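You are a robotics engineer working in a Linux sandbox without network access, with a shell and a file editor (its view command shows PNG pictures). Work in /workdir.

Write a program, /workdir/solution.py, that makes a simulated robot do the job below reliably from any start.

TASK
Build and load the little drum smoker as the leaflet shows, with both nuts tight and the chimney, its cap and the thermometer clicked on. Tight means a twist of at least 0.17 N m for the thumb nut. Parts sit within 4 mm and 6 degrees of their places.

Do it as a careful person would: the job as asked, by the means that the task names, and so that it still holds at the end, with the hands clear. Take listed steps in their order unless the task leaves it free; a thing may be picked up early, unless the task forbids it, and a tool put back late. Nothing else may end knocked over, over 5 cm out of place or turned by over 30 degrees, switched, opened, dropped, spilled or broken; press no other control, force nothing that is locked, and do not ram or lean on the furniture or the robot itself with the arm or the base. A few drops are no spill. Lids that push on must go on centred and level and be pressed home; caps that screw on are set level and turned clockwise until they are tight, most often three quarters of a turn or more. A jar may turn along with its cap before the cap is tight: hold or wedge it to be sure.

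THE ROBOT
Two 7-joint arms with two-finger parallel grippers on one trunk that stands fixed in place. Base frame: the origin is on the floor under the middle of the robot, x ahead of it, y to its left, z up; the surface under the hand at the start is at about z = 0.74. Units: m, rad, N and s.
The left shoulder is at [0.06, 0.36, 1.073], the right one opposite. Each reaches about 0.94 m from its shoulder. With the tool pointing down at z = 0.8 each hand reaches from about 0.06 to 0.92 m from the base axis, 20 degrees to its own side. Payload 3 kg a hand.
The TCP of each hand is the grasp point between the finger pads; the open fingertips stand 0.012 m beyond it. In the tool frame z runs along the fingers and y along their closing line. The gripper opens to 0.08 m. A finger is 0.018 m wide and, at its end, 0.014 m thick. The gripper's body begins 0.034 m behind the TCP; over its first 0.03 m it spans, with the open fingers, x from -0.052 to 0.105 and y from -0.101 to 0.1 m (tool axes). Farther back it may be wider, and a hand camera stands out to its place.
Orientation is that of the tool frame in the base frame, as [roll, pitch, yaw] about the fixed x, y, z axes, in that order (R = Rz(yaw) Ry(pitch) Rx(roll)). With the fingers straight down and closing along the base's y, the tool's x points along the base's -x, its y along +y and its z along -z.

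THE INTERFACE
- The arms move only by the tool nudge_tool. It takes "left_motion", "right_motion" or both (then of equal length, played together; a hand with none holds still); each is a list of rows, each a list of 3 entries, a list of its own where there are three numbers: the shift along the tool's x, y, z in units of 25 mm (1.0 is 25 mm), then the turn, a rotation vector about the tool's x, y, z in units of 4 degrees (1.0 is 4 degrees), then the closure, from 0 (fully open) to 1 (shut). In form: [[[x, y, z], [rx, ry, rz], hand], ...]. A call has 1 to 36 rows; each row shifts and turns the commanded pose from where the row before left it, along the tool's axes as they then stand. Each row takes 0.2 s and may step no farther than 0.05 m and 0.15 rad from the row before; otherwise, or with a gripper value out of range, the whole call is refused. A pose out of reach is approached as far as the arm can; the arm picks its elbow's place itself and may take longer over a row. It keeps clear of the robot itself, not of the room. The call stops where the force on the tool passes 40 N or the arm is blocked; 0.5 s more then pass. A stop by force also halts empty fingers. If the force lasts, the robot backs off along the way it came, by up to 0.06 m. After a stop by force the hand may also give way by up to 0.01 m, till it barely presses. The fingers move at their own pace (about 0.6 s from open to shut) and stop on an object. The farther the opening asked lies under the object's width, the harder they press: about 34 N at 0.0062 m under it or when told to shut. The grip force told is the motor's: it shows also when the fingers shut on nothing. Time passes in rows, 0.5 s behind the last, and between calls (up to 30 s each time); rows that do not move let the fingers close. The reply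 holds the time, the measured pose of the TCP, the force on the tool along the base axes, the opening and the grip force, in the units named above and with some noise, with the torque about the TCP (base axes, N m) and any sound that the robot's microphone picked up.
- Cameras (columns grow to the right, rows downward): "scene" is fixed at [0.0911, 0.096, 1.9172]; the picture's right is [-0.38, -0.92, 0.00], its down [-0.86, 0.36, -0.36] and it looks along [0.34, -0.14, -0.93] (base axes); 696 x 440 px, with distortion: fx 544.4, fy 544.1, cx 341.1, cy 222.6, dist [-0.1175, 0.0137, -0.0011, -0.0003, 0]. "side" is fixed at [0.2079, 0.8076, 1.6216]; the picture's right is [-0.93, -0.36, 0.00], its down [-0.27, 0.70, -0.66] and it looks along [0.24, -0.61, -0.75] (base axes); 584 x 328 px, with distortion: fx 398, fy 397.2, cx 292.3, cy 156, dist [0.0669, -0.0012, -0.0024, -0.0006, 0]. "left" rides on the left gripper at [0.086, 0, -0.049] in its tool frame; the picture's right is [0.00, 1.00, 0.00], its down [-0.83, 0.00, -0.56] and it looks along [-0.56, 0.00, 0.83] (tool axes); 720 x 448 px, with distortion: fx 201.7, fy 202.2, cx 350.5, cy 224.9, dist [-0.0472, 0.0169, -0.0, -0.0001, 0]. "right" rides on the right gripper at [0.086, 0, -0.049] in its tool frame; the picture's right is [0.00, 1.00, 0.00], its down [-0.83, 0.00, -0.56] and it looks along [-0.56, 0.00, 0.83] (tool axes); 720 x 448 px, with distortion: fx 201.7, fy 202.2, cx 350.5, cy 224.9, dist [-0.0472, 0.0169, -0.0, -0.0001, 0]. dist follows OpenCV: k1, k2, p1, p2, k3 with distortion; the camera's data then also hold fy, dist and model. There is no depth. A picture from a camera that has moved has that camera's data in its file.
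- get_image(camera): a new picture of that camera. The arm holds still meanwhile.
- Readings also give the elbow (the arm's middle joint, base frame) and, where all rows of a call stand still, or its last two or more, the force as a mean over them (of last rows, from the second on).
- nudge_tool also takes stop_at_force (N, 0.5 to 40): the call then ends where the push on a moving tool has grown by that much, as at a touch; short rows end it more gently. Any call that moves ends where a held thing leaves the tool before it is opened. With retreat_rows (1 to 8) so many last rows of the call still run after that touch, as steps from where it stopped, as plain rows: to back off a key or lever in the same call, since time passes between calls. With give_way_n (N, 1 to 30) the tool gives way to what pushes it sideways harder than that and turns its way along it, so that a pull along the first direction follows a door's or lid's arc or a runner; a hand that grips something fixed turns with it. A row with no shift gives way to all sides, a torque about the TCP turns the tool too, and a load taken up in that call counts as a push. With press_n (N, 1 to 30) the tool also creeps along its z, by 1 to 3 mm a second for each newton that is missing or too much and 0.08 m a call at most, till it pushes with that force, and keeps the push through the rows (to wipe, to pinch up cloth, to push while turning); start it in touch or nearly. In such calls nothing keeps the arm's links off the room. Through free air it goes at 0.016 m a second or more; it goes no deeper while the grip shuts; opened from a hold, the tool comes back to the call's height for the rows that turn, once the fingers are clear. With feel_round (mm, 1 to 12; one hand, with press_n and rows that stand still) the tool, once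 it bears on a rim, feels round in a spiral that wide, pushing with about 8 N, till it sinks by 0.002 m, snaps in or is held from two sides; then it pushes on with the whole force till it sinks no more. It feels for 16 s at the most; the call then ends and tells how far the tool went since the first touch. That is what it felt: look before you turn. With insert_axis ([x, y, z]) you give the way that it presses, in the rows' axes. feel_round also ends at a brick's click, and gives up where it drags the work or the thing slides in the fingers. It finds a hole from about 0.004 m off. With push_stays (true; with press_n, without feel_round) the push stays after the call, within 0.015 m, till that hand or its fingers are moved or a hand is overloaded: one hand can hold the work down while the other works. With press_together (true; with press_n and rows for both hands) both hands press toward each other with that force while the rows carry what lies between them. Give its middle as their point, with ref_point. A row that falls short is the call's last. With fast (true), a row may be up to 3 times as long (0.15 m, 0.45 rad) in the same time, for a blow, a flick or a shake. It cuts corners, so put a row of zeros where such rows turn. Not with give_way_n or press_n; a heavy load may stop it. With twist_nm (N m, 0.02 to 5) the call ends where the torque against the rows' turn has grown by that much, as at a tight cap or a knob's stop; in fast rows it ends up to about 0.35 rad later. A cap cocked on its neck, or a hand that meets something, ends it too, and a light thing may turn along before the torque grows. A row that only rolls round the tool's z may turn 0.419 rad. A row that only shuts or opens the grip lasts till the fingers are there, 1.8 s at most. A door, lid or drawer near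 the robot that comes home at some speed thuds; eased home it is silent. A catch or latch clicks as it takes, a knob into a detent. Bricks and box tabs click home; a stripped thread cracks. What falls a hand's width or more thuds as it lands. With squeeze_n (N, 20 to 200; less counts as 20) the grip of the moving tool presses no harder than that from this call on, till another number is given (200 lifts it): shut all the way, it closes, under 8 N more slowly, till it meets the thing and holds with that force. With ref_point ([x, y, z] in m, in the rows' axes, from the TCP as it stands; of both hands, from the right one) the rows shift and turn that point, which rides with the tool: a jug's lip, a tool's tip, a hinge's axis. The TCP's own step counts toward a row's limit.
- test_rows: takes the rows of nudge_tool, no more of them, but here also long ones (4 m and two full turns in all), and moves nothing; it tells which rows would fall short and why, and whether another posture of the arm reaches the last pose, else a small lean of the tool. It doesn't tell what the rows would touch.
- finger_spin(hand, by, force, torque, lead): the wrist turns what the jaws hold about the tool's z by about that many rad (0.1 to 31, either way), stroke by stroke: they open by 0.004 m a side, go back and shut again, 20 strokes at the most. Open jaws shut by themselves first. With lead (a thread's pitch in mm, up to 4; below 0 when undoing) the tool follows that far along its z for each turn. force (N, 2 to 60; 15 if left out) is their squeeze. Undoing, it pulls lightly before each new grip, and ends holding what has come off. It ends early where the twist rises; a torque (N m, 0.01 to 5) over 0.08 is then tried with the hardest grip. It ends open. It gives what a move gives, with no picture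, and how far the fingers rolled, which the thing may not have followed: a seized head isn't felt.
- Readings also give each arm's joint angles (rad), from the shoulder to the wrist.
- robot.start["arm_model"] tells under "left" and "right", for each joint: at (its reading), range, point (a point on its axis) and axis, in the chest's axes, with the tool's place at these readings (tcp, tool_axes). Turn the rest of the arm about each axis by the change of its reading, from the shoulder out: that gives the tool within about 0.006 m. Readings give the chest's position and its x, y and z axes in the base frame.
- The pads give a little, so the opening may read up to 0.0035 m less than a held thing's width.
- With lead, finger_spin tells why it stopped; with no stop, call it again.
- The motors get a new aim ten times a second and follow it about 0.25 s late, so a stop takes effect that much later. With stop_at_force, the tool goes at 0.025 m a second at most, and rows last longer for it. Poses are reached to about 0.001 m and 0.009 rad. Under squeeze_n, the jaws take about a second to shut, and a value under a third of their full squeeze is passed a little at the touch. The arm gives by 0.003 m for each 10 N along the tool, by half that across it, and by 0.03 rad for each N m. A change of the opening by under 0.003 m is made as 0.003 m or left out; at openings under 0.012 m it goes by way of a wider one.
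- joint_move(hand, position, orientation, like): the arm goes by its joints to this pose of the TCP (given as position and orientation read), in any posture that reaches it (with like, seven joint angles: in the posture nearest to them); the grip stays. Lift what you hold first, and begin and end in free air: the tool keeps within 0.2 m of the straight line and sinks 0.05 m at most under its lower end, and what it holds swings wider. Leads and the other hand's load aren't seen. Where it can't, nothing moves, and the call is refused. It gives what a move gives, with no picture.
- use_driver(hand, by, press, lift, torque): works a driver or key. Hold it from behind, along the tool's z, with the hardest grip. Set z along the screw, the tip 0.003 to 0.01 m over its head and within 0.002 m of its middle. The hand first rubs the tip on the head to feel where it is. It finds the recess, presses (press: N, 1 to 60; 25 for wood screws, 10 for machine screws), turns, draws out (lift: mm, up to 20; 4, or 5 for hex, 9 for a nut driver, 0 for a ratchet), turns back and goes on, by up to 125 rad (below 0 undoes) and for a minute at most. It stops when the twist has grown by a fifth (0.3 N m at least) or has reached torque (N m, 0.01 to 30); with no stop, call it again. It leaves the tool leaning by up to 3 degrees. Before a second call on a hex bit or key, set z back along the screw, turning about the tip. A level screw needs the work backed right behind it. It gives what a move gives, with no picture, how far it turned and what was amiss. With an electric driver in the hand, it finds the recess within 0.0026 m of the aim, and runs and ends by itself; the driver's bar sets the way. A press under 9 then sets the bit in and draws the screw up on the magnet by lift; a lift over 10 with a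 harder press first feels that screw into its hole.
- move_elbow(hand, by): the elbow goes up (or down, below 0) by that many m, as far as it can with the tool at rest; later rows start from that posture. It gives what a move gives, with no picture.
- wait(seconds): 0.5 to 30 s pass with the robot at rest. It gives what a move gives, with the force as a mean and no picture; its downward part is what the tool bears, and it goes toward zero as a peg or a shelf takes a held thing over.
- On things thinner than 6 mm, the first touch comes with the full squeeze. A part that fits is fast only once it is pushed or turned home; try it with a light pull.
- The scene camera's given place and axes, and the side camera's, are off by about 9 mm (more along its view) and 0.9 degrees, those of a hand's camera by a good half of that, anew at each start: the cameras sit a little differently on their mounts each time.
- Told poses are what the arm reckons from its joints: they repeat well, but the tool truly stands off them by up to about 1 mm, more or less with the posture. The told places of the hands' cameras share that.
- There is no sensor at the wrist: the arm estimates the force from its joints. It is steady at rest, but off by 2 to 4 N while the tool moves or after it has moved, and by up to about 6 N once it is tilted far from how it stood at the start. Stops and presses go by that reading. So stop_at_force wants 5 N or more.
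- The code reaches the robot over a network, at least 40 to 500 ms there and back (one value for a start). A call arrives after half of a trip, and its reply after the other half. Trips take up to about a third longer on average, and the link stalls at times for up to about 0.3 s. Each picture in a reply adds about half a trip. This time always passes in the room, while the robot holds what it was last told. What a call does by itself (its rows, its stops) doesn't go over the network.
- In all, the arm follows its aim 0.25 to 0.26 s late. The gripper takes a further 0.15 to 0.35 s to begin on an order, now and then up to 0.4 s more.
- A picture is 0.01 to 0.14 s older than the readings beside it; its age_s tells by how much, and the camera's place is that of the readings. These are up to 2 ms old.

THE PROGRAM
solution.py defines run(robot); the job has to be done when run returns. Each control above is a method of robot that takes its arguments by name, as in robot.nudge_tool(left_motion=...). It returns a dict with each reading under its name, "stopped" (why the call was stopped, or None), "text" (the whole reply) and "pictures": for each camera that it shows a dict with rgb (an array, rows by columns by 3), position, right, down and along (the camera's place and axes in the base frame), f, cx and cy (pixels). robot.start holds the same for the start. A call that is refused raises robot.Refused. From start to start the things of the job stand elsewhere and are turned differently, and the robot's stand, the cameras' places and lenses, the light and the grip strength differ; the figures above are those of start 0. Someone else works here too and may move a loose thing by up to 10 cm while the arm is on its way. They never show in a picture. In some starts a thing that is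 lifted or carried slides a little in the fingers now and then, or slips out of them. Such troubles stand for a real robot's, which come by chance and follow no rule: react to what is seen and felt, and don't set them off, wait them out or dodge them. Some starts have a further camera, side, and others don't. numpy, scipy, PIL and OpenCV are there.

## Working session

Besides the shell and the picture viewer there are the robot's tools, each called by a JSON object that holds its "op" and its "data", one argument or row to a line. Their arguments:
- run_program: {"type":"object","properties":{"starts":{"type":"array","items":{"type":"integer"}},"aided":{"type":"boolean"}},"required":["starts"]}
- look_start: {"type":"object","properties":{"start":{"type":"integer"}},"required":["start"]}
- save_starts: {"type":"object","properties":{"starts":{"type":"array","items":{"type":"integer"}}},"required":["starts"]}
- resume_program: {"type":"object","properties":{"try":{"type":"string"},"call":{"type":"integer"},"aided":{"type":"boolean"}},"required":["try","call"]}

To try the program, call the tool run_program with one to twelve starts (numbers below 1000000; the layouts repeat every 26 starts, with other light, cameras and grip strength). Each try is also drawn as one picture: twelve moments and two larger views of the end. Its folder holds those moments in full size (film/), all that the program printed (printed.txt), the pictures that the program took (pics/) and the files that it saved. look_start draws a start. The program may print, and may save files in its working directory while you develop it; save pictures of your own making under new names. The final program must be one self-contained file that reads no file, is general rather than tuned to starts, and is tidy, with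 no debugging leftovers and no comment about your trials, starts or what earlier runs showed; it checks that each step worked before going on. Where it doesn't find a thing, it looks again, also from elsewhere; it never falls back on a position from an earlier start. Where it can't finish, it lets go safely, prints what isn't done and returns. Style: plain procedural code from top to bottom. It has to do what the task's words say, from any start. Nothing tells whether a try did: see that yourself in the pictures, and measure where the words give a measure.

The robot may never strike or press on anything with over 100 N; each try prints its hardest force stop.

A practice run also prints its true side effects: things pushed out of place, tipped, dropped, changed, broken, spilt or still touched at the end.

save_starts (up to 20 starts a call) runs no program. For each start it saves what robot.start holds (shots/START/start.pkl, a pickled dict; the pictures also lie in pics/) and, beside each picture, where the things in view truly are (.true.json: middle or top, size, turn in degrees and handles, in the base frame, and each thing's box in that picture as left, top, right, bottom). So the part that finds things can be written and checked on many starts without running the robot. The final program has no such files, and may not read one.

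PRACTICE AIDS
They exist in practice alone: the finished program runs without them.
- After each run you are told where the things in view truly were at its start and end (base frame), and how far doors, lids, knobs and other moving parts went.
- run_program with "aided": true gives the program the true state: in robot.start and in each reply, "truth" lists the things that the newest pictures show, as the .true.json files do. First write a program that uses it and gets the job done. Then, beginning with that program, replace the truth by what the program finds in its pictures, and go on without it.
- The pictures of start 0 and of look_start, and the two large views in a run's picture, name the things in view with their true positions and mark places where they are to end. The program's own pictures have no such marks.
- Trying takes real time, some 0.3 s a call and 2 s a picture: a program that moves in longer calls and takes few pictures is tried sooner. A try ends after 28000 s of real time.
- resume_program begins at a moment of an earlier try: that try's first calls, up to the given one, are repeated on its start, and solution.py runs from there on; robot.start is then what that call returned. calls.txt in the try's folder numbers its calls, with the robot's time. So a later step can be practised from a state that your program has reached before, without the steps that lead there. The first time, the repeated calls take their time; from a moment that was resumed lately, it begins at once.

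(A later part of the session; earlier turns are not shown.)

```bash
cd /workdir; cat src/g_plan.py src/h_handle.py
```

```text
# ---------------------------------------------------------------- planning grips and ways

def round_grips(height, pitches=(0, 12, -12)):
    return [pointing((0, 0, height + abs(pitch) / 8), 0, pitch) for pitch in pitches]


def slanted_grips(height, pitches=(40, 45), aside=4.5):
    """Grips that can take a lying part and set it upright."""
    return [pointing((-aside * np.sign(pitch), 0, height), 0, pitch) for pitch in pitches]


def side_grips(height, aside=4.5):
    """Grips that can move a lying part."""
    return slanted_grips(height, (65, 90, 115, -65, -90, -115), aside)


def from_below(grips, length):
    """The same grips from the part's other end."""
    return [shift(z=length) @ OVER @ grip for grip in grips]


def turns(period):
    return [spin(yaw) for yaw in range(0, 360, period)]


def wide(width, *lists, cost=0, fits=True):
    return [dict(width=width, tool=T, cost=cost, fits=fits) for T in itertools.chain(*lists)]


LYING, OVER = spin(90, Y), spin(180, X)
END_OVER_END = shift(z=48) @ OVER
# Per kind: the grips, each with the width between the jaws, the tool's pose on the part, a cost if it is shallow, and
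# whether it serves to fit the part or only to move it on the mat.
GRIPS = dict(
    basket=wide(36, [spin(45) @ T for T in round_grips(17, (0, 8, -8))]),
    briquette=wide(32, round_grips(27)) + wide(32, round_grips(33, (0, 8, -8)), cost=4)
    + wide(32, slanted_grips(30), side_grips(17), fits=False),
    chunk=wide(28, round_grips(29)) + wide(28, round_grips(36, (0, 8, -8)), cost=4)
    + wide(28, slanted_grips(32), side_grips(19), fits=False),
    drum=wide(2.5, [spin(at) @ pointing((0, 73.75, 106), yaw, pitch)
                    for at in (0, -25, 25) for yaw in (0, 180) for pitch in (0, 8, -8)]),
    nut=wide(24.5, slanted_grips(21.5, (15, 20), 4), round_grips(21, (0,)))
    + wide(24.5, slanted_grips(18, (40,)), side_grips(15), from_below(slanted_grips(14, (30,), 3), 22.7), fits=False),
    rod=wide(10, [shift(z=along) @ inv(LYING) @ T for along in (0, -20, 20, -30, 30)
                  for T in round_grips(5) + round_grips(9, (0,))]),
    hanger=wide(14, round_grips(15), slanted_grips(17, (43,), 9)),
    lid=wide(26, [turn @ T for turn in turns(30) for T in round_grips(57)]),
    thermometer=wide(35, round_grips(33, (0, 12, -12, 25)), slanted_grips(33, (35, 45), 2), side_grips(32, 0),
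                     from_below(slanted_grips(33, (30,), 3), 41))
    + wide(12.4, [shift(-21, 0, 32.2) @ spin(100, Y) @ spin(roll) for roll in (90, -90)], cost=4),
    chimney=wide(29, round_grips(37), slanted_grips(36), side_grips(24), from_below(slanted_grips(36), 48)),
    cap=wide(36.4, round_grips(14), round_grips(15.5, (0,)), slanted_grips(11, (40,)),
             from_below(slanted_grips(8, (30,), 2), 12)))
# Per kind: the turns that leave the part as it is.
ALIKE = dict(dict.fromkeys(GRIPS, turns(15)), basket=turns(90), drum=turns(180), hanger=turns(180), lid=turns(360),
             briquette=turns(15) + from_below(turns(15), 34.6), chunk=turns(15) + from_below(turns(15), 38.4),
             rod=[flip @ spin(roll) for flip in (np.eye(4), OVER) for roll in (0, -8, 8, -15, 15)])
MARGIN = 6
PARK = {hand: pointing((400, 1.45 * SHOULDER[hand][1], 1100)) for hand in HANDS}
loads = {}


@lru_cache(None)
def outline_box(kind):
    cloud = MODELS[kind]['cloud']
    return model([box(*zip(cloud.min(0), cloud.max(0)))], 30)


def clearance(T, width, others, load=None):
    """How near the hand at T, with its load, comes to the ground and to the others; 25 stands for far."""
    least = 25
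    bodies = [(jaws(round(width)), T), (WRIST, T)] + ([(outline_box(load['kind']), T @ load['pose'])] if load else [])
    for body, at in bodies:
        points = apply(at, body['cloud'])
        least = min(least, (points[:, 2] - ground(points, 8)).min())
        low, high, back = body['cloud'].min(0) - 25, body['cloud'].max(0) + 25, inv(at)
        for other in others:
            middle = apply(back, centre(other))
            if np.linalg.norm(middle - np.clip(middle, low, high)) < other['radius']:
                points = apply(back @ other['pose'], other['cloud'])
                least = min(least, distance(body['solids'], points[((points > low) & (points < high)).all(1)]))
    return least


def stretch(hand, T):
    """How far the upper arm and the forearm together have to span; they can span 720."""
    x, y, z = apply(inv(T), SHOULDER[hand])
    return np.hypot(z + 207, np.hypot(x, y) - 88)


def strain(hand, T):
    """How awkward a pose is for the arm: stretched, twisted, slanted or far over on the other arm's side."""
    slant, wrist = 180 - lean(T), T[:3, 3] - 207 * T[:3, 2]
    if slant > 56 or abs(wrist[1]) > 680:
        return np.inf
    span = stretch(hand, T)
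    twist = abs(wrist_yaw(hand, T) - heading(T[:3, 3] - SHOULDER[hand]) - MID_YAW[hand])
    across = max(-np.sign(SHOULDER[hand][1]) * wrist[1], 0)
    if span > 706 or twist > 140 or across > 205:
        return np.inf
    return (max(span - 620, 300 - span, 0) / 50) ** 2 + (twist / 110) ** 2 + slant / 12 + (across / 150) ** 2


def ranked(hand, poses, width, others):
    """The hand's two best among these tool poses, with their costs."""
    strains = [max(strain(hand, T), strain(hand, raised(T, 60))) for T in poses]
    found = []
    for k in np.argsort(strains):
        if strains[k] == np.inf or len(found) == 2 and strains[k] + 12 / 25 > found[1][0]:
            break
        room = min(clearance(raised(poses[k], height), width, others) for height in (0, 25))
        if room > 0.5:
            found = sorted(found + [(strains[k] + 12 / room, poses[k])], key=lambda item: item[0])[:2]
    return found


def stances(kind, T, margin, others, among=None):
    """For each hand and grip that can hold a part at the pose T, the best tool poses with their costs."""
    found = {}
    for hand, k in itertools.product(HANDS, range(len(GRIPS[kind]))) if among is None else among:
        grip = GRIPS[kind][k]
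        found[hand, k] = ranked(hand, [T @ turn @ grip['tool'] for turn in ALIKE[kind]], grip['width'] + margin, others)
    return {key: poses for key, poses in found.items() if poses}


def plans(kind, takes, leaves, shunned=()):
    """Ways to carry a part in one grip, the cheapest first: cost, hand, grip, tool poses to take and to leave it."""
    found = []
    for hand, k in [key for key in takes if key in leaves]:
        grip = GRIPS[kind][k]
        lever = np.linalg.norm(grip['tool'][:3, 3] - MODELS[kind]['middle']) / 20 + grip['cost']
        for (a, take), (b, leave) in itertools.product(takes[hand, k], leaves[hand, k]):
            again = sum(hand == same and np.linalg.norm(apart(take, T)) < 35 for same, T in shunned)
            swing = abs(wrist_yaw(hand, take) - wrist_yaw(hand, leave)) / 200
            if again < 3:
                found.append((a + b + lever + swing + 4 * again + 0.5 * parked(hand), hand, grip, take, leave))
    return sorted(found, key=lambda plan: plan[0])


def lifted(hand, T, height):
    """T raised to this height, or as near it as the arm reaches."""
    rises = np.arange(height - T[2, 3], 0, -5)
    return raised(T, next((rise for rise in rises if stretch(hand, raised(T, rise)) < 713), 0))


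def route(hand, start, goal, width, others, load=None):
    """The poses over start and over goal between which the hand passes just clear of everything, if there are any."""
    for room, extra in itertools.product((18, 8), range(0, 330, 15)):
        up, over = (lifted(hand, T, max(start[2, 3], goal[2, 3]) + extra) for T in (start, goal))
        if all(clearance(T, width, others, load) > room for T in way(hand, up, [over], 25, 10)[::-1]):
            return up, over
    return None


def workable(part, candidates):
    """The first plan that the arm can follow, without its cost."""
    for _, hand, grip, take, leave in candidates[:12]:
        park(other_hand(hand))
        load, width = dict(part, pose=inv(grip['tool'])), grip['width'] + 2 * MARGIN
        there = route(hand, tool(hand), raised(take, 60), width, world)
        onward = route(hand, take, raised(leave, 60), width, obstacles(part), load)
        if there and onward and reaches(hand, *there, take, *onward, leave):
            return hand, grip, take, leave
    return None


def free_spots(part, others):
    """Places on the mat with room for the part; roomy ones in easy reach of both hands come first."""
    places = apply(fixed['mat']['pose'], grid(1, 0.0625) * (400, 150, 0))
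    taken = KDTree(np.vstack([apply(other['pose'], other['cloud'])[:, :2] for other in others]))
    size = np.linalg.norm(part['cloud'][:, :2], axis=1).max()
    room = np.minimum(taken.query(places[:, :2])[0] - size, 70)
    far = np.max([np.linalg.norm(places - SHOULDER[hand], axis=1) for hand in HANDS], 0)
    usable = (room > 6) & (ground(places, -0.7 * size - 10) == mat_level())
    spots = []
    for k in np.argsort(np.maximum(far, 720) - 3 * room):
        if usable[k] and all(np.linalg.norm(places[k] - spot) > 45 for spot in spots):
            spots.append(places[k])
    return spots


def stopover(part, goal, leaves, shunned):
    """A plan that moves the part to a place and a pose on the mat from which it is easier to bring to the goal."""
    kind, others = part['kind'], obstacles(part)
    takes = stances(kind, part['pose'], 2 * MARGIN, others)
    stands = kind not in ('rod', 'hanger')
    attitudes = [(0, heading(goal[:3, 0]))] * stands
    if LOOKS[kind][-1]:
        attitudes += [(0, heading(part['pose'][:3, 0]) + yaw) for yaw in (0, -60, 60)]
    elif lean(part['pose']) > 20 or not stands:
        attitudes += [(57 if kind == 'thermometer' else 90, yaw) for yaw in (180, 135, 225, 90, 270, 45, 315)]
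    for spot in free_spots(part, others)[:8] if takes else ():
        found, upright = [], stances(kind, resting(kind, spot, 0, 0)['pose'], MARGIN, others) if stands else {}
        for tilt, yaw in attitudes:
            rest, onward = resting(kind, spot, tilt, yaw)['pose'], {**upright, **leaves} if tilt else leaves
            first = plans(kind, takes, stances(kind, rest, MARGIN, others, takes), shunned)
            second = first and plans(kind, stances(kind, rest, 2 * MARGIN, others, onward), onward)
            if second:
                found += [(plan[0] + second[0][0] + tilt / 10, *plan[1:]) for plan in first[:3]]
        plan = workable(part, sorted(found, key=lambda plan: plan[0]))
        if plan:
            return plan
    return None


def choose(parts, goal, shunned):
    """One of the parts, the plan that carries it, and whether that leads right to the goal."""
    parts = sorted(parts, key=lambda part: np.linalg.norm(centre(part) - goal[:3, 3]))
    kind = parts[0]['kind']
    fitting = [(hand, k) for hand in HANDS for k, grip in enumerate(GRIPS[kind]) if grip['fits']]
    leaves = stances(kind, goal, MARGIN, obstacles(*parts), fitting)
    for part in parts:
        takes = stances(kind, part['pose'], 2 * MARGIN, obstacles(part), leaves)
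        plan = workable(part, plans(kind, takes, leaves, shunned))
        if plan:
            return part, plan, True
    for part in parts:
        plan = stopover(part, goal, leaves, shunned)
        if plan:
            return part, plan, False
        part['doubtful'] = True
    raise Trouble(f'there is no way to take the {kind}')


def travel(hand, goal, within=6.0):
    """Goes up, across and down to the goal; quickly if the hand is empty."""
    start, load = tool(hand), loads.get(hand)
    ends = route(hand, start, goal, max(opening[hand], gap(hand)), world, load)
    if not ends:
        raise Trouble(f'the {hand} hand has no clear way')
    up, over = ends
    if load:
        move(hand, raised(start, min(8, (up - start)[2, 3])), up, over, goal, within=within)
    else:
        move(hand, up, up, over, over, goal, goal, step=70, turn=16, within=within, fast=True)


def other_hand(hand):
    return HANDS[hand == 'left']


def parked(hand):
    return miss(hand, PARK[hand]) < 20


def park(hand):
    """Takes the hand out of the other's way, and untwists its arm if need be."""
    if parked(hand):
        return
    try:
        travel(hand, PARK[hand], 20)
    except Trouble:
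        if clearance(raised(tool(hand), -50), 80, world) < 20:
            raise
    if not parked(hand) or abs(now['reading'][hand + '_joint angles'][2]) > 1.2:
        call('joint_move', hand=hand, position=(PARK[hand][:3, 3] / 1000).tolist(), orientation=[np.pi, 0, np.pi],
             like=now['robot'].start[hand + '_joint angles'])


def views_of(place, height=130, pitch=-12, yaws=None):
    """Pictures of a place from several sides, taken by the nearer hand."""
    hand = min(HANDS, key=lambda hand: np.linalg.norm(place - SHOULDER[hand]))
    park(other_hand(hand))
    opening[hand] = 80
    away, views = (place - SHOULDER[hand]) * (1, 1, 0), []
    over = place + height * Z + unit(away) * (np.clip(np.linalg.norm(away), 300, 700) - np.linalg.norm(away))
    middle = heading(away) + MID_YAW[hand]
    for yaw in yaws or heading(away) + np.array([-60, 0, 60]):
        T = pointing(over, middle + np.clip(wrap(yaw - middle), -150, 150), pitch)
        while clearance(T, 80, world) < 20:
            T = raised(T, 10)
        travel(hand, T, np.inf)
        views.append(look(hand))
    return views


# ---------------------------------------------------------------- taking and setting down

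def forget(part):
    world[:] = obstacles(part)


def carried(hand):
    return dict(loads[hand], pose=tool(hand) @ loads[hand]['pose'])


def holds(hand):
    width = loads[hand]['width']
    return max(width - 4.5, 0.8) < gap(hand) < width + 3


def take(hand, part, grip, T):
    """Grips the part with the tool at about T."""
    kind, expected = part['kind'], dict(part, pose=T @ inv(grip['tool']))
    opening[hand] = grip['width'] + 2 * MARGIN
    travel(hand, raised(T, 60))
    seen = track(expected, [look(hand)], obstacles(part), grid(6, 1.5), play_at_rest(expected, 0.4))
    part['doubtful'] = True
    if seen['support'] < (0.28 if part.get('looked at') else 0.4):
        raise Trouble(f'the {kind} is not where it was')
    T = seen['pose'] @ grip['tool']
    if feel(hand, raised(T, 45), T, step=5, force=9) and feel(hand, T, force=8):
        raise Trouble(f'the fingers met something beside the {kind}')
    opening[hand] = 0
    play(hand, [tool(hand)])
    held = inv(tool(hand)) @ seen['pose']
    loads[hand] = dict(seen, pose=shift(y=-(held @ grip['tool'])[1, 3]) @ held, taken=T, width=grip['width'])
    forget(part)
    if not holds(hand):
        raise Trouble(f'the jaws missed the {kind}')


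def measure_load(hand, gripped, view, margin, aside):
    """Sees whether the load still sits in the fingers as it was gripped, or has swung, slid down or slid aside."""
    plumb = spin(heading(-tool(hand)[2, [2, 0]]), -Y)
    shifts = np.array([(x, 0, z) for x in np.arange(-aside, aside + 1, 1.5) for z in np.arange(-5, 16)])
    kept, *swung = (dict(gripped, pose=plumb @ spin(turn, Y) @ gripped['pose']) for turn in (0, -16, -8, 8, 16))
    seen = track(kept, [dict(view, tool=plumb)], [], shifts, (0.2 + aside / 5, 0.4, 2, 1.5, 4, 1.5), swung, margin)
    loads[hand] = dict(seen, pose=inv(plumb) @ seen['pose'])
    if not holds(hand):
        raise Trouble(f'the {gripped["kind"]} has slipped')


def follow(host, views, hiding=()):
    """Measures the host anew, and moves all that is built along with it."""
    others = obstacles(host) + list(hiding)
    if sum(len(seen_edges(host, view, others)[0]) for view in views) < 30:
        return
    seen = track(host, views, others, grid(8, 2), (2, 2, 0.4, 0.1, 0.1, 1), margin=0)
    if seen['support'] < 0.52:
        others, leeway = [other for other in others if not other.get('home')], (5, 5, 0.5, 0.1, 0.1, 2)
        far = fit(slide(host, views, others, grid(110, 3)), views, others, leeway)
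        turned = [slide(dict(far, pose=far['pose'] @ spin(yaw)), views, others, grid(3, 1.5)) for yaw in range(-24, 25, 2)]
        far = fit(best(turned), views, others, leeway, (3, 2, 1.5))
        seen = far if far['support'] > seen['support'] + 0.03 else seen
    if seen['support'] < 0.3:
        raise Trouble(f'the {host["kind"]} does not show where it should')
    step = seen['pose'] @ inv(host['pose'])
    for part in world:
        if part.get('home'):
            part['pose'] = step @ part['pose']


def lower(hand, host, offset, way_in, within):
    """Brings the load down to within so far of its place on the host; returns the height that is left."""
    def over(step):
        return host['pose'] @ shift(*step) @ offset @ inv(loads[hand]['pose'])

    def height():
        return tool(hand)[2, 3] - over((0, 0, 0))[2, 3]

    gripped, step = loads[hand], 5 if way_in[0][2] > 40 else 3
    for attempt, (margin, aside) in enumerate(((0.1, 0), (0.04, 9), (0.3, 0))):
        if attempt:
            move(hand, raised(over(way_in[0]), 12), step=10)
        else:
            travel(hand, raised(over(way_in[0]), 12))
        view = look(hand)
        measure_load(hand, gripped, view, margin, aside)
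        follow(host, [view], [carried(hand)])
        if clearance(over((0, 0, 0)), gap(hand), world) < -1.5:
            continue
        move(hand, raised(over(way_in[0]), 4), step=6, within=2.5)
        feel(hand, *map(over, way_in), over((0, 0, -2.5)), step=step)
        for search in {}, dict(feel_round=4):
            if height() > within and len(way_in) == 1:
                press(hand, 8, **search)
        if not holds(hand):
            raise Trouble(f'the {gripped["kind"]} has slipped')
        if height() < within:
            return height()
    raise Trouble(f'the {gripped["kind"]} does not go in')


def clicked():
    return any('snap' in sound or 'click' in sound for sound in sounds)


def press_home(hand):
    for force in 15, 22, 30:
        if not clicked():
            press(hand, force)


def release(hand):
    """Opens the jaws and lifts the hand clear; returns the part that it held."""
    part, T = carried(hand), tool(hand)
    del loads[hand]
    world.append(part)
    opening[hand] = min(max(gap(hand), part['width']) + MARGIN + 2, 80)
    play(hand, [raised(T, height) for height in (0, 8, 18, 30, 48, 65)])
    return part


def set_down(hand, T):
    """Carries the load to the tool pose T and leaves it there, on whatever bears it."""
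    travel(hand, raised(T, 20))
    feel(hand, raised(T, -1.5), step=4)
    return release(hand)


def let_go():
    """Puts what a hand holds back where it came from or, failing that, straight down."""
    for hand in list(loads):
        if holds(hand):
            try:
                set_down(hand, loads[hand]['taken'])['doubtful'] = True
            except Trouble:
                if holds(hand):
                    feel(hand, raised(tool(hand), mat_level() - tool(hand)[2, 3]), step=4)
        if hand in loads:
            release(hand)['doubtful'] = True


def confirm(hand, part):
    """Checks in new pictures that the part sits at its pose."""
    for attempt in range(2):
        views = views_of(centre(part), 90) if attempt else [look(hand)]
        seen = track(part, views, obstacles(part), grid(6, 2, (0, 3, 6)), (2, 2, 2, 3, 3, 3))
        off = apart(part['pose'], seen['pose'])
        limit = 2.8 if part['kind'] == 'hanger' else 4.5
        if seen['support'] > 0.3 and np.linalg.norm(off[:3]) < limit and np.linalg.norm(off[3:5]) < 6:
            part['pose'] = nudged(part['pose'], off * (1, 1, 0, 0, 0, 1))
            return
    part.update(pose=seen['pose'], doubtful=True)
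    raise Trouble(f'the {part["kind"]} does not sit at its place')
```

```bash
cd /workdir; cat src/i_survey.py src/j_steps.py; cat dev/dbg.py; cat dev/build.sh dev/only.sh dev/res.sh dev/lg.sh dev/sm.sh
```

```text
# ---------------------------------------------------------------- the survey, and looking again

LOOSE = dict(drum=1, lid=1, basket=1, rod=2, briquette=4, nut=2, cap=1, chunk=1, chimney=1, thermometer=1)
# Tool poses from the base: ahead, outward, up, yaw toward the outside, pitch.
TOUR = [(-70, 0, 190, 0, 0), (-50, 0, 210, 60, 0), (0, 80, 190, -80, 0), (20, 110, 230, 0, -20), (20, 270, 230, 0, -20),
        (0, 420, 230, -30, -20), (-190, 420, 230, 0, -20), (-190, 260, 230, 0, -20), (-190, 100, 230, 0, -20)]
TABLE_HEIGHT = 740


def tour(hand, place):
    """Pictures of the hand's half of the bench."""
    side, views = np.sign(SHOULDER[hand][1]), []
    for ahead, out, up, yaw, pitch in TOUR:
        move(hand, pointing(place + (ahead, side * out, up), side * yaw, pitch), within=np.inf)
        views.append(look(hand))
    move(hand, PARK[hand], within=20)
    return views


def find_base():
    """Finds the base, calibrates both hand cameras on it, and returns it with pictures of the whole bench."""
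    views = [make_view(hand, now['reading']['pictures'][hand]) for hand in HANDS]
    move('left', PARK['left'], within=20)
    for _ in range(3):
        base = best([slide(thing('base', pose(at, -90 * Z)), [view], [], grid(50, 4))
                     for view in views for at in grid(200, 100) + (600, 50, TABLE_HEIGHT + MAT_THICKNESS)])
        tours = {hand: tour(hand, base['pose'][:3, 3]) for hand in HANDS[::-1]}
        left, right = (calibrate(hand, tours[hand], [base])[0]['pose'] for hand in HANDS)
        base, views = thing('base', nudged(left, apart(left, right) / 2)), tours['left'][:2]
        if np.linalg.norm(apart(left, right)) < 4 and scan(base, views, [], np.zeros((1, 3)))[0] > 0.3:
            return base, tours['left'] + tours['right']
        mount.update(left=np.eye(4), right=np.eye(4))
    raise Trouble('the base was not found')


def survey():
    """Fills the world with what stands on the bench, and returns the base."""
    base, views = find_base()
    world.append(base)
    base['home'], fixed['level'] = True, base['pose'][2, 3]
    fixed['mat'] = hunt('mat', base['pose'] @ shift(0, -73), views, 40)
    fixed['mat tint'] = np.median(tints(views, apply(fixed['mat']['pose'], grid(1, 0.1) * (350, 150, 0))), 0)
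    for kind, guess, half, yaws in (('rack', shift(-205, -20), 40, [0]), ('block', shift(-205, -190), 6, [0]),
                                    ('leaflet', shift(30, 155, -7) @ spin(-30, X), 80, range(-18, 19, 3))):
        fixed[kind] = hunt(kind, base['pose'] @ guess, views, half, yaws)
        world.append(fixed[kind])
    for along in -60, -20, 20, 60:
        world.append(hunt('hanger', fixed['rack']['pose'] @ shift(0, along, 98) @ spin(90), views, 6))
    for kind, count in LOOSE.items():
        world.extend(part for part in find(kind, views, world, count)[:count] if part['support'] > 0.4)
    for rod in loose_parts('rod'):
        x, y, z = centre(rod)
        if z > mat_level() + 10:
            world.append(thing('rests', shift(x, y, mat_level()) @ spin(heading(rod['pose'][:3, 2]))))
    return base


def loose_parts(kind):
    return [part for part in world if part['kind'] == kind and not part.get('home')]


def look_for(kind, place, guess=None):
    """Takes new pictures around the place, and adds the part of this kind that they show to the world."""
    views, found = views_of(np.r_[place[:2], mat_level() + 20]), []
    if guess:
        guess = slide(guess, views, world, grid(9, 3, (-6, -3, 0, 3, 6)))
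        found.append(discounted(fit(guess, views, world, (5, 5, 5, 8, 8, 8))))
    if not found or found[0]['support'] < SURE:
        found += find(kind, views, world, 1, place, 200)
    if found and best(found)['support'] > 0.4:
        world.append({**best(found), 'doubtful': False, 'looked at': True})


def orient_chimney(part):
    """Sees which end of the chimney is its top: that one is bevelled outside, the foot inside."""
    axis = heading(part['pose'][:3, 2]) if 45 < lean(part['pose']) < 135 else 90
    views = views_of(centre(part), 48, 12, (axis, axis + 180))
    ends = [dict(part, pose=part['pose'] @ turn) for turn in (np.eye(4), END_OVER_END)]
    seen = best([settle(slide(end, views, obstacles(part), grid(3, 1)), views, obstacles(part)) for end in ends])
    part.update(seen if seen['support'] > 0.35 else {'doubtful': True}, oriented=seen['support'] > 0.35)


def at_hand(kind):
    """The loose parts of this kind, after another look at all that is in doubt or missing."""
    for part in [part for part in world if part.get('doubtful')]:
        forget(part)
        look_for(part['kind'], centre(part), part)
    for x, y in (0, -120), (250, 0), (-280, -40), (330, -150), (480, 80), (-480, 0), (100, 170):
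        if not loose_parts(kind):
            look_for(kind, apply(fixed['mat']['pose'], (x, y, 0)))
    if not loose_parts(kind):
        raise Trouble(f'no {kind} was found')
    for part in loose_parts(kind):
        if kind == 'chimney' and not part.get('oriented'):
            orient_chimney(part)
            if not part['oriented']:
                raise Trouble('the chimney is not where it was')
    return loose_parts(kind)


# ---------------------------------------------------------------- the steps

CLICKING = 'thermometer', 'chimney', 'cap'
# The tool's poses on a nut, from the foot of its stud with x pointing inward; the best centred come first.
NUT_HOLDS = [pointing((x, 0, z), 0, pitch) for x, z, pitch in (
    (-2, 20.5, 19), (-3, 21.5, 16.5), (-3, 25.5, 19), (-4, 25.5, 16), (-5, 22, 14), (-5, 25.5, 15), (-6, 25.5, 14.5))]
NUT_OPENING = 33
FREE_THREAD = 2020
LID_HEIGHT = 111.2


def push_on_top(hand, part):
    """Presses a part home with the fingertips."""
    top = apply(part['pose'], Z * part['cloud'][:, 2].max())
    T = pointing(top + 12 * Z, wrist_yaw(hand, tool(hand)))
    opening[hand] = 10 if part['kind'] == 'chimney' else 0
    travel(hand, raised(T, 20))
    feel(hand, T)
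    press_home(hand)
    move(hand, raised(T, 50), within=20)


def install(kind, host, offset, *way_in):
    """Fits a loose part of this kind at the offset on the host, coming by the steps of way_in; returns it."""
    shunned = []
    for _ in range(10):
        try:
            part, (hand, grip, T, leave), direct = choose(at_hand(kind), host['pose'] @ offset, shunned)
            shunned.append((hand, T))
            take(hand, part, grip, T)
            place = leave @ inv(grip['tool'])
            if not direct:
                set_down(hand, place @ inv(loads[hand]['pose']))
                continue
            sounds.clear()
            within = way_in[-1][2] - 4.5 if kind in CLICKING else 3
            height = lower(hand, host, inv(host['pose']) @ place, way_in, within)
            if kind in CLICKING:
                press_home(hand)
            if kind == 'chimney' and not clicked() and height < 2:
                loads[hand]['pose'] = loads[hand]['pose'] @ END_OVER_END
                raise Trouble('the chimney is upside down')
            part = release(hand)
            part['pose'] = host['pose'] @ offset
            if kind in CLICKING and not clicked():
                push_on_top(hand, part)
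                if not clicked():
                    part['doubtful'] = True
                    raise Trouble(f'the {kind} did not click')
            confirm(hand, part)
            part['home'] = True
            return part
        except Trouble as trouble:
            print(f'Trying again: {trouble}.')
            let_go()
    raise Trouble(f'the {kind} could not be fitted')


def stud(hand, drum):
    return drum['pose'] @ spin(180 * (hand == 'right')) @ shift(-116, 0, 3.3)


def nut_hold(foot, swing):
    """The first hold that keeps the hand off the drum and the rack through this swing, and the room it leaves."""
    others = [part for part in world if part['kind'] != 'nut']
    rooms = [min(clearance(foot @ spin(yaw) @ hold, NUT_OPENING, others) for yaw in np.linspace(-swing, swing, 9))
             for hold in NUT_HOLDS]
    k = np.argmax(np.minimum(rooms, 2.2))
    return NUT_HOLDS[k], rooms[k]


def sweeps(feet, swing, length):
    """For each hand the poses of one clockwise stroke of length rows, and its angle: twice the swing, if that fits."""
    holds = {hand: nut_hold(foot, swing) for hand, foot in feet.items()}
    if swing > 12 and min(room for _, room in holds.values()) < 1.5:
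        return sweeps(feet, swing - 6, length)
    yaws = np.linspace(swing, -swing, length + 1)
    return {hand: [feet[hand] @ spin(yaw) @ holds[hand][0] for yaw in yaws] for hand in feet}, 2 * swing


def strokes(sweep, count):
    """The hands turn their nuts together: count times they open, swing back, shut and swing on."""
    motion = {}
    for hand, turning in sweep.items():
        last, motion[hand + '_motion'] = tool(hand), []
        for _ in range(count):
            back = [nudged(last, share * apart(last, turning[0])) for share in (0, 1 / 3, 2 / 3, 1, 1)]
            for opening[hand], poses in (NUT_OPENING, back), (0, turning):
                motion[hand + '_motion'] += rows(hand, poses, poses[0])
            last = turning[-1]
    if call('nudge_tool', fast=True, **motion)['stopped']:
        raise Trouble('a hand was stopped at its nut')
    if any(abs(gap(hand) - GRIPS['nut'][0]['width']) > 2 for hand in sweep):
        raise Trouble('the jaws missed a nut')


def run_down(feet, swing, thread):
    """Turns the nuts by quick strokes for as far as thread['left'] allows, and counts that down."""
    sweep, stroke = sweeps(feet, swing, 3)
    while thread['left'] >= stroke:
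        count = min(4, thread['left'] // stroke)
        thread['left'] -= count * stroke
        strokes(sweep, count)


def twist(hand, foot):
    """The torque in N m about the stud that the arm reckons."""
    lever = (tool(hand) - foot)[:3, 3] / 1000
    return now['reading'][hand + '_torque'][2] + np.cross(lever, now['reading'][hand + '_wrist_force'])[2]


def open_off_nuts(feet):
    """Opens the jaws; returns for each hand the twist that it bore till then."""
    loaded = {hand: twist(hand, foot) for hand, foot in feet.items()}
    opening.update({hand: NUT_OPENING for hand in feet})
    call('nudge_tool', **{hand + '_motion': rows(hand, [tool(hand)]) for hand in feet})
    return {hand: loaded[hand] - twist(hand, foot) for hand, foot in feet.items()}


def reach_nuts(drum):
    """Brings each hand down round the nut on its side; returns the feet of the studs."""
    for hand in HANDS:
        if np.linalg.norm((tool(hand) - stud(hand, drum))[:2, 3]) > 60:
            park(hand)
    hold, feet = NUT_HOLDS[-1], {}
    for hand in HANDS:
        opening[hand] = NUT_OPENING + 4
        travel(hand, raised(stud(hand, drum) @ hold, 45))
        follow(drum, [look(hand)])
        feet[hand] = stud(hand, drum)
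        if feel(hand, raised(feet[hand] @ hold, 30), feet[hand] @ hold, step=4, force=7):
            raise Trouble('the fingers met something beside a nut')
    return feet


def is_tight(twists):
    """Whether the nut has stood against eight long strokes in a row, in each of which the pads slid on it."""
    return len(twists) >= 8 and min(np.mean(twists[-8:-4]), np.mean(twists[-4:])) > 0.07


def tighten(drum, nuts):
    """Screws both nuts down, one with each hand, and turns on till they hold against the full grip."""
    twists, thread = {hand: [] for hand in HANDS}, dict(left=FREE_THREAD)
    for _ in range(4):
        try:
            feet = reach_nuts(drum)
            run_down(feet, 36, thread)
            for _ in range(28):
                slack = [hand for hand in HANDS if len(twists[hand]) == 0 or np.mean(twists[hand][-3:]) < 0.04 and len(twists[hand]) >= 3]
                if slack:
                    run_down({hand: feet[hand] for hand in slack}, 16, dict(left=200))
                    twists.update({hand: [] for hand in slack})
                loose = {hand: feet[hand] for hand in HANDS if not is_tight(twists[hand])}
                if loose:
                    strokes(sweeps(loose, 8, 20)[0], 1)
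                    for hand, torque in open_off_nuts(loose).items():
                        twists[hand].append(torque)
        except Trouble as trouble:
            print(f'Trying again: {trouble}.')
        for hand in HANDS:
            opening[hand] = NUT_OPENING + 4
            play(hand, [raised(tool(hand), height) for height in (0, 10, 25, 45)])
        if all(is_tight(twists[hand]) for hand in HANDS):
            for hand, nut in zip(HANDS, nuts):
                nut['pose'] = stud(hand, drum)
            return
    raise Trouble('the nuts did not come tight')


def square_lid(drum, lid, left, right):
    """Sees by its left and right fittings whether the lid has turned on the drum, and turns it back by its knob."""
    for _ in range(4):
        views = views_of(centre(lid), 120, yaws=(-75, 75))
        follow(drum, views)
        ends = [centre(track(part, views, obstacles(part), grid(16, 2), (5, 5, 0.4, 0.1, 0.1, 0.01), margin=0))
                for part in (left, right)]
        yaw = heading(ends[1] - ends[0])
        turn = wrap(yaw - heading(drum['pose'][:3, 0]))
        if abs(turn) < 2.5:
            return
        knob = apply(drum['pose'], (0, 0, LID_HEIGHT + 61))
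        hand, T = min(itertools.product(HANDS, (pointing(knob, yaw), pointing(knob, yaw + 180))),
                      key=lambda choice: strain(*choice))
        park(other_hand(hand))
        opening[hand] = 38
        travel(hand, raised(T, 40))
        if not feel(hand, T):
            opening[hand], T = 0, nudged(T, np.r_[0, 0, 0, -turn * Z])
            play(hand, [tool(hand), raised(tool(hand), 1.5), raised(T, 1.5), T])
        opening[hand] = 38
        play(hand, [raised(tool(hand), height) for height in (0, 10, 25, 45)])
    raise Trouble('the lid does not sit square')


def build(to_do):
    """Works through the leaflet, and strikes each step off the list once it is done."""
    base = survey()
    basket = install('basket', base, shift(z=28), (0, 0, 45))
    to_do.remove('basket')
    install('chunk', basket, shift(z=3), (0, 0, 10))
    for x, y in PEGS:
        install('briquette', basket, shift(x, y, 3), (0, 0, 20))
    to_do.remove('fuel')
    drum = install('drum', base, shift(z=70.3), (0, 0, 19))
    to_do.remove('drum')
    tighten(drum, [install('nut', drum, shift(x, 0, 9.5), (0, 0, 9)) for x in (-116, 116)])
    to_do.remove('nuts')
    for y in 24, -24:
        install('rod', drum, shift(0, y, 102) @ LYING, (0, -0.4 * y, 25), (0, -0.4 * y, 11), (0, 0, 11))
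    to_do.remove('rods')
    for x in 42, 14, -14, -42:
        install('hanger', drum, shift(x, 0, 107.3), (0, 0, 90))
    to_do.remove('sausages')
    lid = install('lid', drum, shift(z=LID_HEIGHT), (0, 0, 12))
    to_do.remove('lid')
    thermometer = install('thermometer', lid, shift(-46, 0, 39), (0, 0, 21))
    to_do.remove('thermometer')
    chimney = install('chimney', lid, shift(45, 0, 38), (0, 0, 12.5))
    to_do.remove('chimney')
    cap = install('cap', chimney, shift(z=38.3), (0, 0, 12.5))
    to_do.remove('cap')
    square_lid(drum, lid, thermometer, cap)
    to_do.remove('last check')


def run(robot):
    now.update(robot=robot, reading=robot.start)
    to_do = ['basket', 'fuel', 'drum', 'nuts', 'rods', 'sausages', 'lid', 'thermometer', 'chimney', 'cap', 'last check']
    try:
        build(to_do)
    except Trouble as trouble:
        print(f'Stopped because {trouble}. Not done: {", ".join(to_do)}.')
    else:
        print('The smoker is built and loaded.')
    try:
        let_go()
        for hand in HANDS if 'mat' in fixed else ():
            park(hand)
    except Trouble as trouble:
        print(f'The hands are not parked: {trouble}.')


# ---------------------------------------------------------------- dev
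import pickle, time, os, sys, traceback, builtins
np.set_printoptions(precision=1, suppress=True, linewidth=200)
DEV = dict(n=0, log=None, done=[], skip=0, stop=99, S=np.eye(4), t0=time.time(), path=None, pics=[])
def log(*a):
    if DEV['log'] is None: DEV['log'] = open('log.txt', 'w')
    builtins.print(*a, file=DEV['log'], flush=True)
def print(*a): builtins.print(*a); log('!!', *a)
class Spy:
    def __init__(s, r): s.r = r; s.start = r.start; s.Refused = r.Refused
    def __getattr__(s, name):
        def f(**k):
            t0 = time.time()
            try: out = getattr(s.r, name)(**k)
            except s.Refused as e: log('REFUSED', name, e); raise
            DEV['n'] += 1
            if 'truth' in out: DEV['truth'] = out['truth']
            if name == 'test_rows':
                if any('fall short' in x for x in out): log(DEV['n'], 'test', out['text'][:170])
                return out
            if name == 'get_image': log(DEV['n'], 'pic', k['camera']); return out
            known = ('clock', 'chest', 'left_', 'right_', 'pictures', 'text', 'stopped', 'truth', 'left joints allow', 'right joints allow')
            extra = {a: b for a, b in out.items() if not a.startswith(known)}
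            opts = {a: b for a, b in k.items() if 'motion' not in a and a not in ('insert_axis', 'position', 'orientation', 'like')}
            now['reading'] = out
            for h in [h for h in HANDS if h + '_motion' in k or k.get('hand') == h]:
                T = tool(h)
                log(DEV['n'], 't%.0f/%.0f' % (out['clock'], time.time() - t0), h[0], name[:5], len(k.get(h + '_motion', [])), opts or '', apply(inv(DEV['S']), T[:3, 3]), 'y%.0f l%.1f' % (wrist_yaw(h, T), 180 - lean(T)),
                    'F', np.array(out[h + '_wrist_force']), 'Mz%.2f' % out[h + '_torque'][2], 'gap %.1f/%.0f' % (gap(h), out[h + '_finger_force']), 'q3 %.1f' % out[h + '_joint angles'][2], out['stopped'] or '', extra or '')
            return out
        return f
STATE = 'bias opening mount fixed world loads'.split()
def slim(x):
    if isinstance(x, dict) and 'cloud' in x: return {k: v for k, v in x.items() if k not in ('cloud', 'solids', 'middle', 'radius')}
    return x
def save(name):
    st = {k: globals()[k] for k in STATE}
    idx = [next((i for i, p in enumerate(world) if p is d), None) for d in DEV['done']]
    for k, i in enumerate(idx):
        if i is not None: world[i]['step'] = k
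    st['world'] = [slim(p) for p in world]; st['fixed'] = {k: slim(v) for k, v in fixed.items()}
    pickle.dump((st, DEV['n'], len(idx), DEV['S'], DEV['start']), open(f'state_{name}.pkl', 'wb')); log('## saved', name, 'at call', DEV['n'], 'real %.0f' % (time.time() - DEV['t0']), 'cpu %.0f' % time.process_time())
def restore(path):
    st, DEV['n'], DEV['skip'], DEV['S'], DEV['start'] = pickle.load(open(path, 'rb'))
    fat = lambda x: {**MODELS[x['kind']], **x} if isinstance(x, dict) else x
    st['world'] = [fat(p) for p in st['world']]; st['fixed'] = {k: fat(v) for k, v in st['fixed'].items()}
    for k, v in st.items():
        globals()[k].clear(); (globals()[k].extend if isinstance(v, list) else globals()[k].update)(v)
def true_near(part):
    c = centre(part); ts = [t for t in DEV.get('truth', []) if part['kind'] == t['name'].split()[-1].replace('bowl', 'base').replace('chunk', 'chunk')]
    if not ts: return ''
    t = min(ts, key=lambda t: np.linalg.norm(np.array(t['centre']) * 1000 - c))
    return 'T%s tilt %s yaw %s' % (np.array(t['centre']) * 1000 - c, t['tilt'], t['yaw'])
def show(part): return '%s %s l%.1f y%.1f s%.2f %s' % (part['kind'], apply(inv(DEV['S']), part['pose'][:3, 3]), lean(part['pose']), heading(part['pose'][:3, 0]), part.get('support', 0), true_near(part))
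class Enough(Exception): pass
def wrap_step(name):
    f = globals()[name]
    def g(*a, **k):
        i = len(DEV['done'])
        if i < DEV['skip']:
            out = next((p for p in world if p.get('step') == i), None); DEV['done'].append(out); return out
        if i > DEV['stop']: raise Enough
        if i and i not in DEV.get('only', [i]): DEV['done'].append(None); return None
        log('==', i, name, a[0] if a and isinstance(a[0], str) else '')
        out = f(*a, **k); DEV['done'].append(out)
        if name == 'survey':
            DEV['S'] = out['pose'].copy(); log(out['pose'][:3, 3], {h: apart(np.eye(4), mount[h]) for h in HANDS})
            for p in world: log('  ', show(p))
        save('%02d' % i); return out
    globals()[name] = g
for _n in 'survey', 'install', 'tighten': wrap_step(_n)
_track, _open, _choose, _orient, _look_for, _lower, _run, _look, _hold = track, open_off_nuts, choose, orient_chimney, look_for, lower, run, look, nut_hold
def track(part, views, others, shifts, leeway, guesses=(), margin=0.08):
    out = _track(part, views, others, shifts, leeway, guesses, margin); who = sys._getframe(1).f_code.co_name
    inhand = who == 'measure_load'
    pickle.dump((who, slim(part), [slim(o) for o in others], shifts, leeway, [slim(g) for g in guesses], margin, [(v['n'], v['gap'], v['tool'], v['hand']) for v in views], dict(mount), slim(out)), open('tracks.pkl', 'ab'))
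    log('  ', who, apart(part['pose'], out['pose']), show(dict(out, pose=tool(views[0]['hand']) @ inv(views[0]['tool']) @ out['pose']) if inhand else out)); return out
def look(hand):
    v = _look(hand); DEV['pics'].append(DEV['n']); v['n'] = len(DEV['pics']); return v
def open_off_nuts(h):
    out = _open(h); log('   twist', {k[0]: round(float(v), 2) for k, v in out.items()}); return out
def nut_hold(foot, ch):
    out = _hold(foot, ch); key = (tuple(out[0][:3, 3]), ch, round(foot[1, 3]))
    if key not in DEV: DEV[key] = 1; log('   hold', out[0][:3, 3], ch, 'room %.1f' % out[1])
    return out
def nuts_true(): return [(np.array(t['centre']) * 1000, t['yaw']) for t in DEV.get('truth', []) if 'nut' in t['name']]
_strokes, _follow = strokes, follow
def strokes(*a):
    try: _strokes(*a)
    finally: log('   nuts', *nuts_true())
def follow(host, *a):
    T = host['pose']; _follow(host, *a)
    if np.linalg.norm(apart(T, host['pose'])) > 4: log('   HOST MOVED', apart(T, host['pose']), show(host))
def choose(*a):
    t = time.process_time(); out = _choose(*a); hand, grip, T, leave = out[1]; grip = grip['tool']
    log('   plan', show(out[0]), '' if out[2] else 'STOPOVER', hand, grip[:3, 3], 'pitch %.0f' % (180 - lean(grip)), 'cpu %.1f' % (time.process_time() - t)); return out
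def orient_chimney(part):
    _orient(part); log('   oriented', show(part), part['pose'][:3, 2])
def look_for(kind, *a):
    _look_for(kind, *a); log('   look_for', kind, [show(p) for p in loose_parts(kind)])
def lower(*a):
    out = _lower(*a); log('   lowered %.1f' % out); return out
def run(robot):
    DEV['start'] = {k: v for k, v in robot.start.items() if 'joint' in k}; DEV['truth'] = robot.start.get('truth', [])
    if DEV['path']: restore(DEV['path'])
    spy = Spy(robot); spy.start = dict(robot.start)
    spy.start.update(DEV['start'])
    try: _run(spy)
    except Enough: log('enough')
    log('real %.0f' % (time.time() - DEV['t0']), 'cpu %.0f' % time.process_time())
#!/bin/bash
# build.sh [extra files...]: src/*.py + extras -> solution.py
cd /workdir; cat src/*.py "$@" > solution.py; python -m py_compile solution.py && wc -l solution.py
#!/bin/bash
# only.sh "python expr of steps": debug build that does only these steps
echo "DEV['only']=$1" > /tmp/only.py; /workdir/dev/build.sh dev/dbg.py /tmp/only.py $2
#!/bin/bash
# res.sh RUN K [STOP] [extra]: build for resuming from a saved state
f=$(ls -d /workdir/runs/$1*)/state_$(printf %02d $2).pkl
echo "DEV['path']='$f'; DEV['stop']=${3:-99}" > /tmp/res.py; /workdir/dev/build.sh dev/dbg.py /tmp/res.py $4
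python -c "import pickle;print('call',pickle.load(open('$f','rb'))[1])"
#!/bin/bash
# lg.sh [run]: compact log of the last (or given) run
d=${1:-$(ls -d /workdir/runs/*/ | tail -1)}; [ -d "$d" ] || d=$(ls -d /workdir/runs/$1*/ | tail -1)
sed -E 's/stopped in row ([0-9]+) \((left|right) hand\): the force on the tool changed.*got/TOUCH\1/; s/ +/ /g; s/\[ /[/g; s/ \]/]/g; s/.insert_axis.: \[[^]]*\]//; s/truth-est/T/; s/stop_at_force/saf/' $d/log.txt
#!/bin/bash
# sm.sh [run]: summary of a debug run
/workdir/dev/lg.sh $1 | grep -E "^==|plan|lowered|!!|HOST|look_for|confirm|oriented|heard|REFUSED|test |^real|feel_round|measure_load \[[^]]*([2-9]|[1-9][0-9])\.|joint" | sed -E 's/ cpu .*//; s/ tilt [0-9]+ yaw [-0-9.]+//g' | awk '/^==/{printf "\n%s %s:",$2,$4; next}{printf " |%s",substr($0,1,190)}' | sed -E 's/ \| (plan|confirm) [a-z]+/ | \1/g; s/confirm (\[[^]]*\]) [a-z]+ \[[^]]*\] l[0-9.]+ y[-0-9.]+/confirm \1/g'; echo
```

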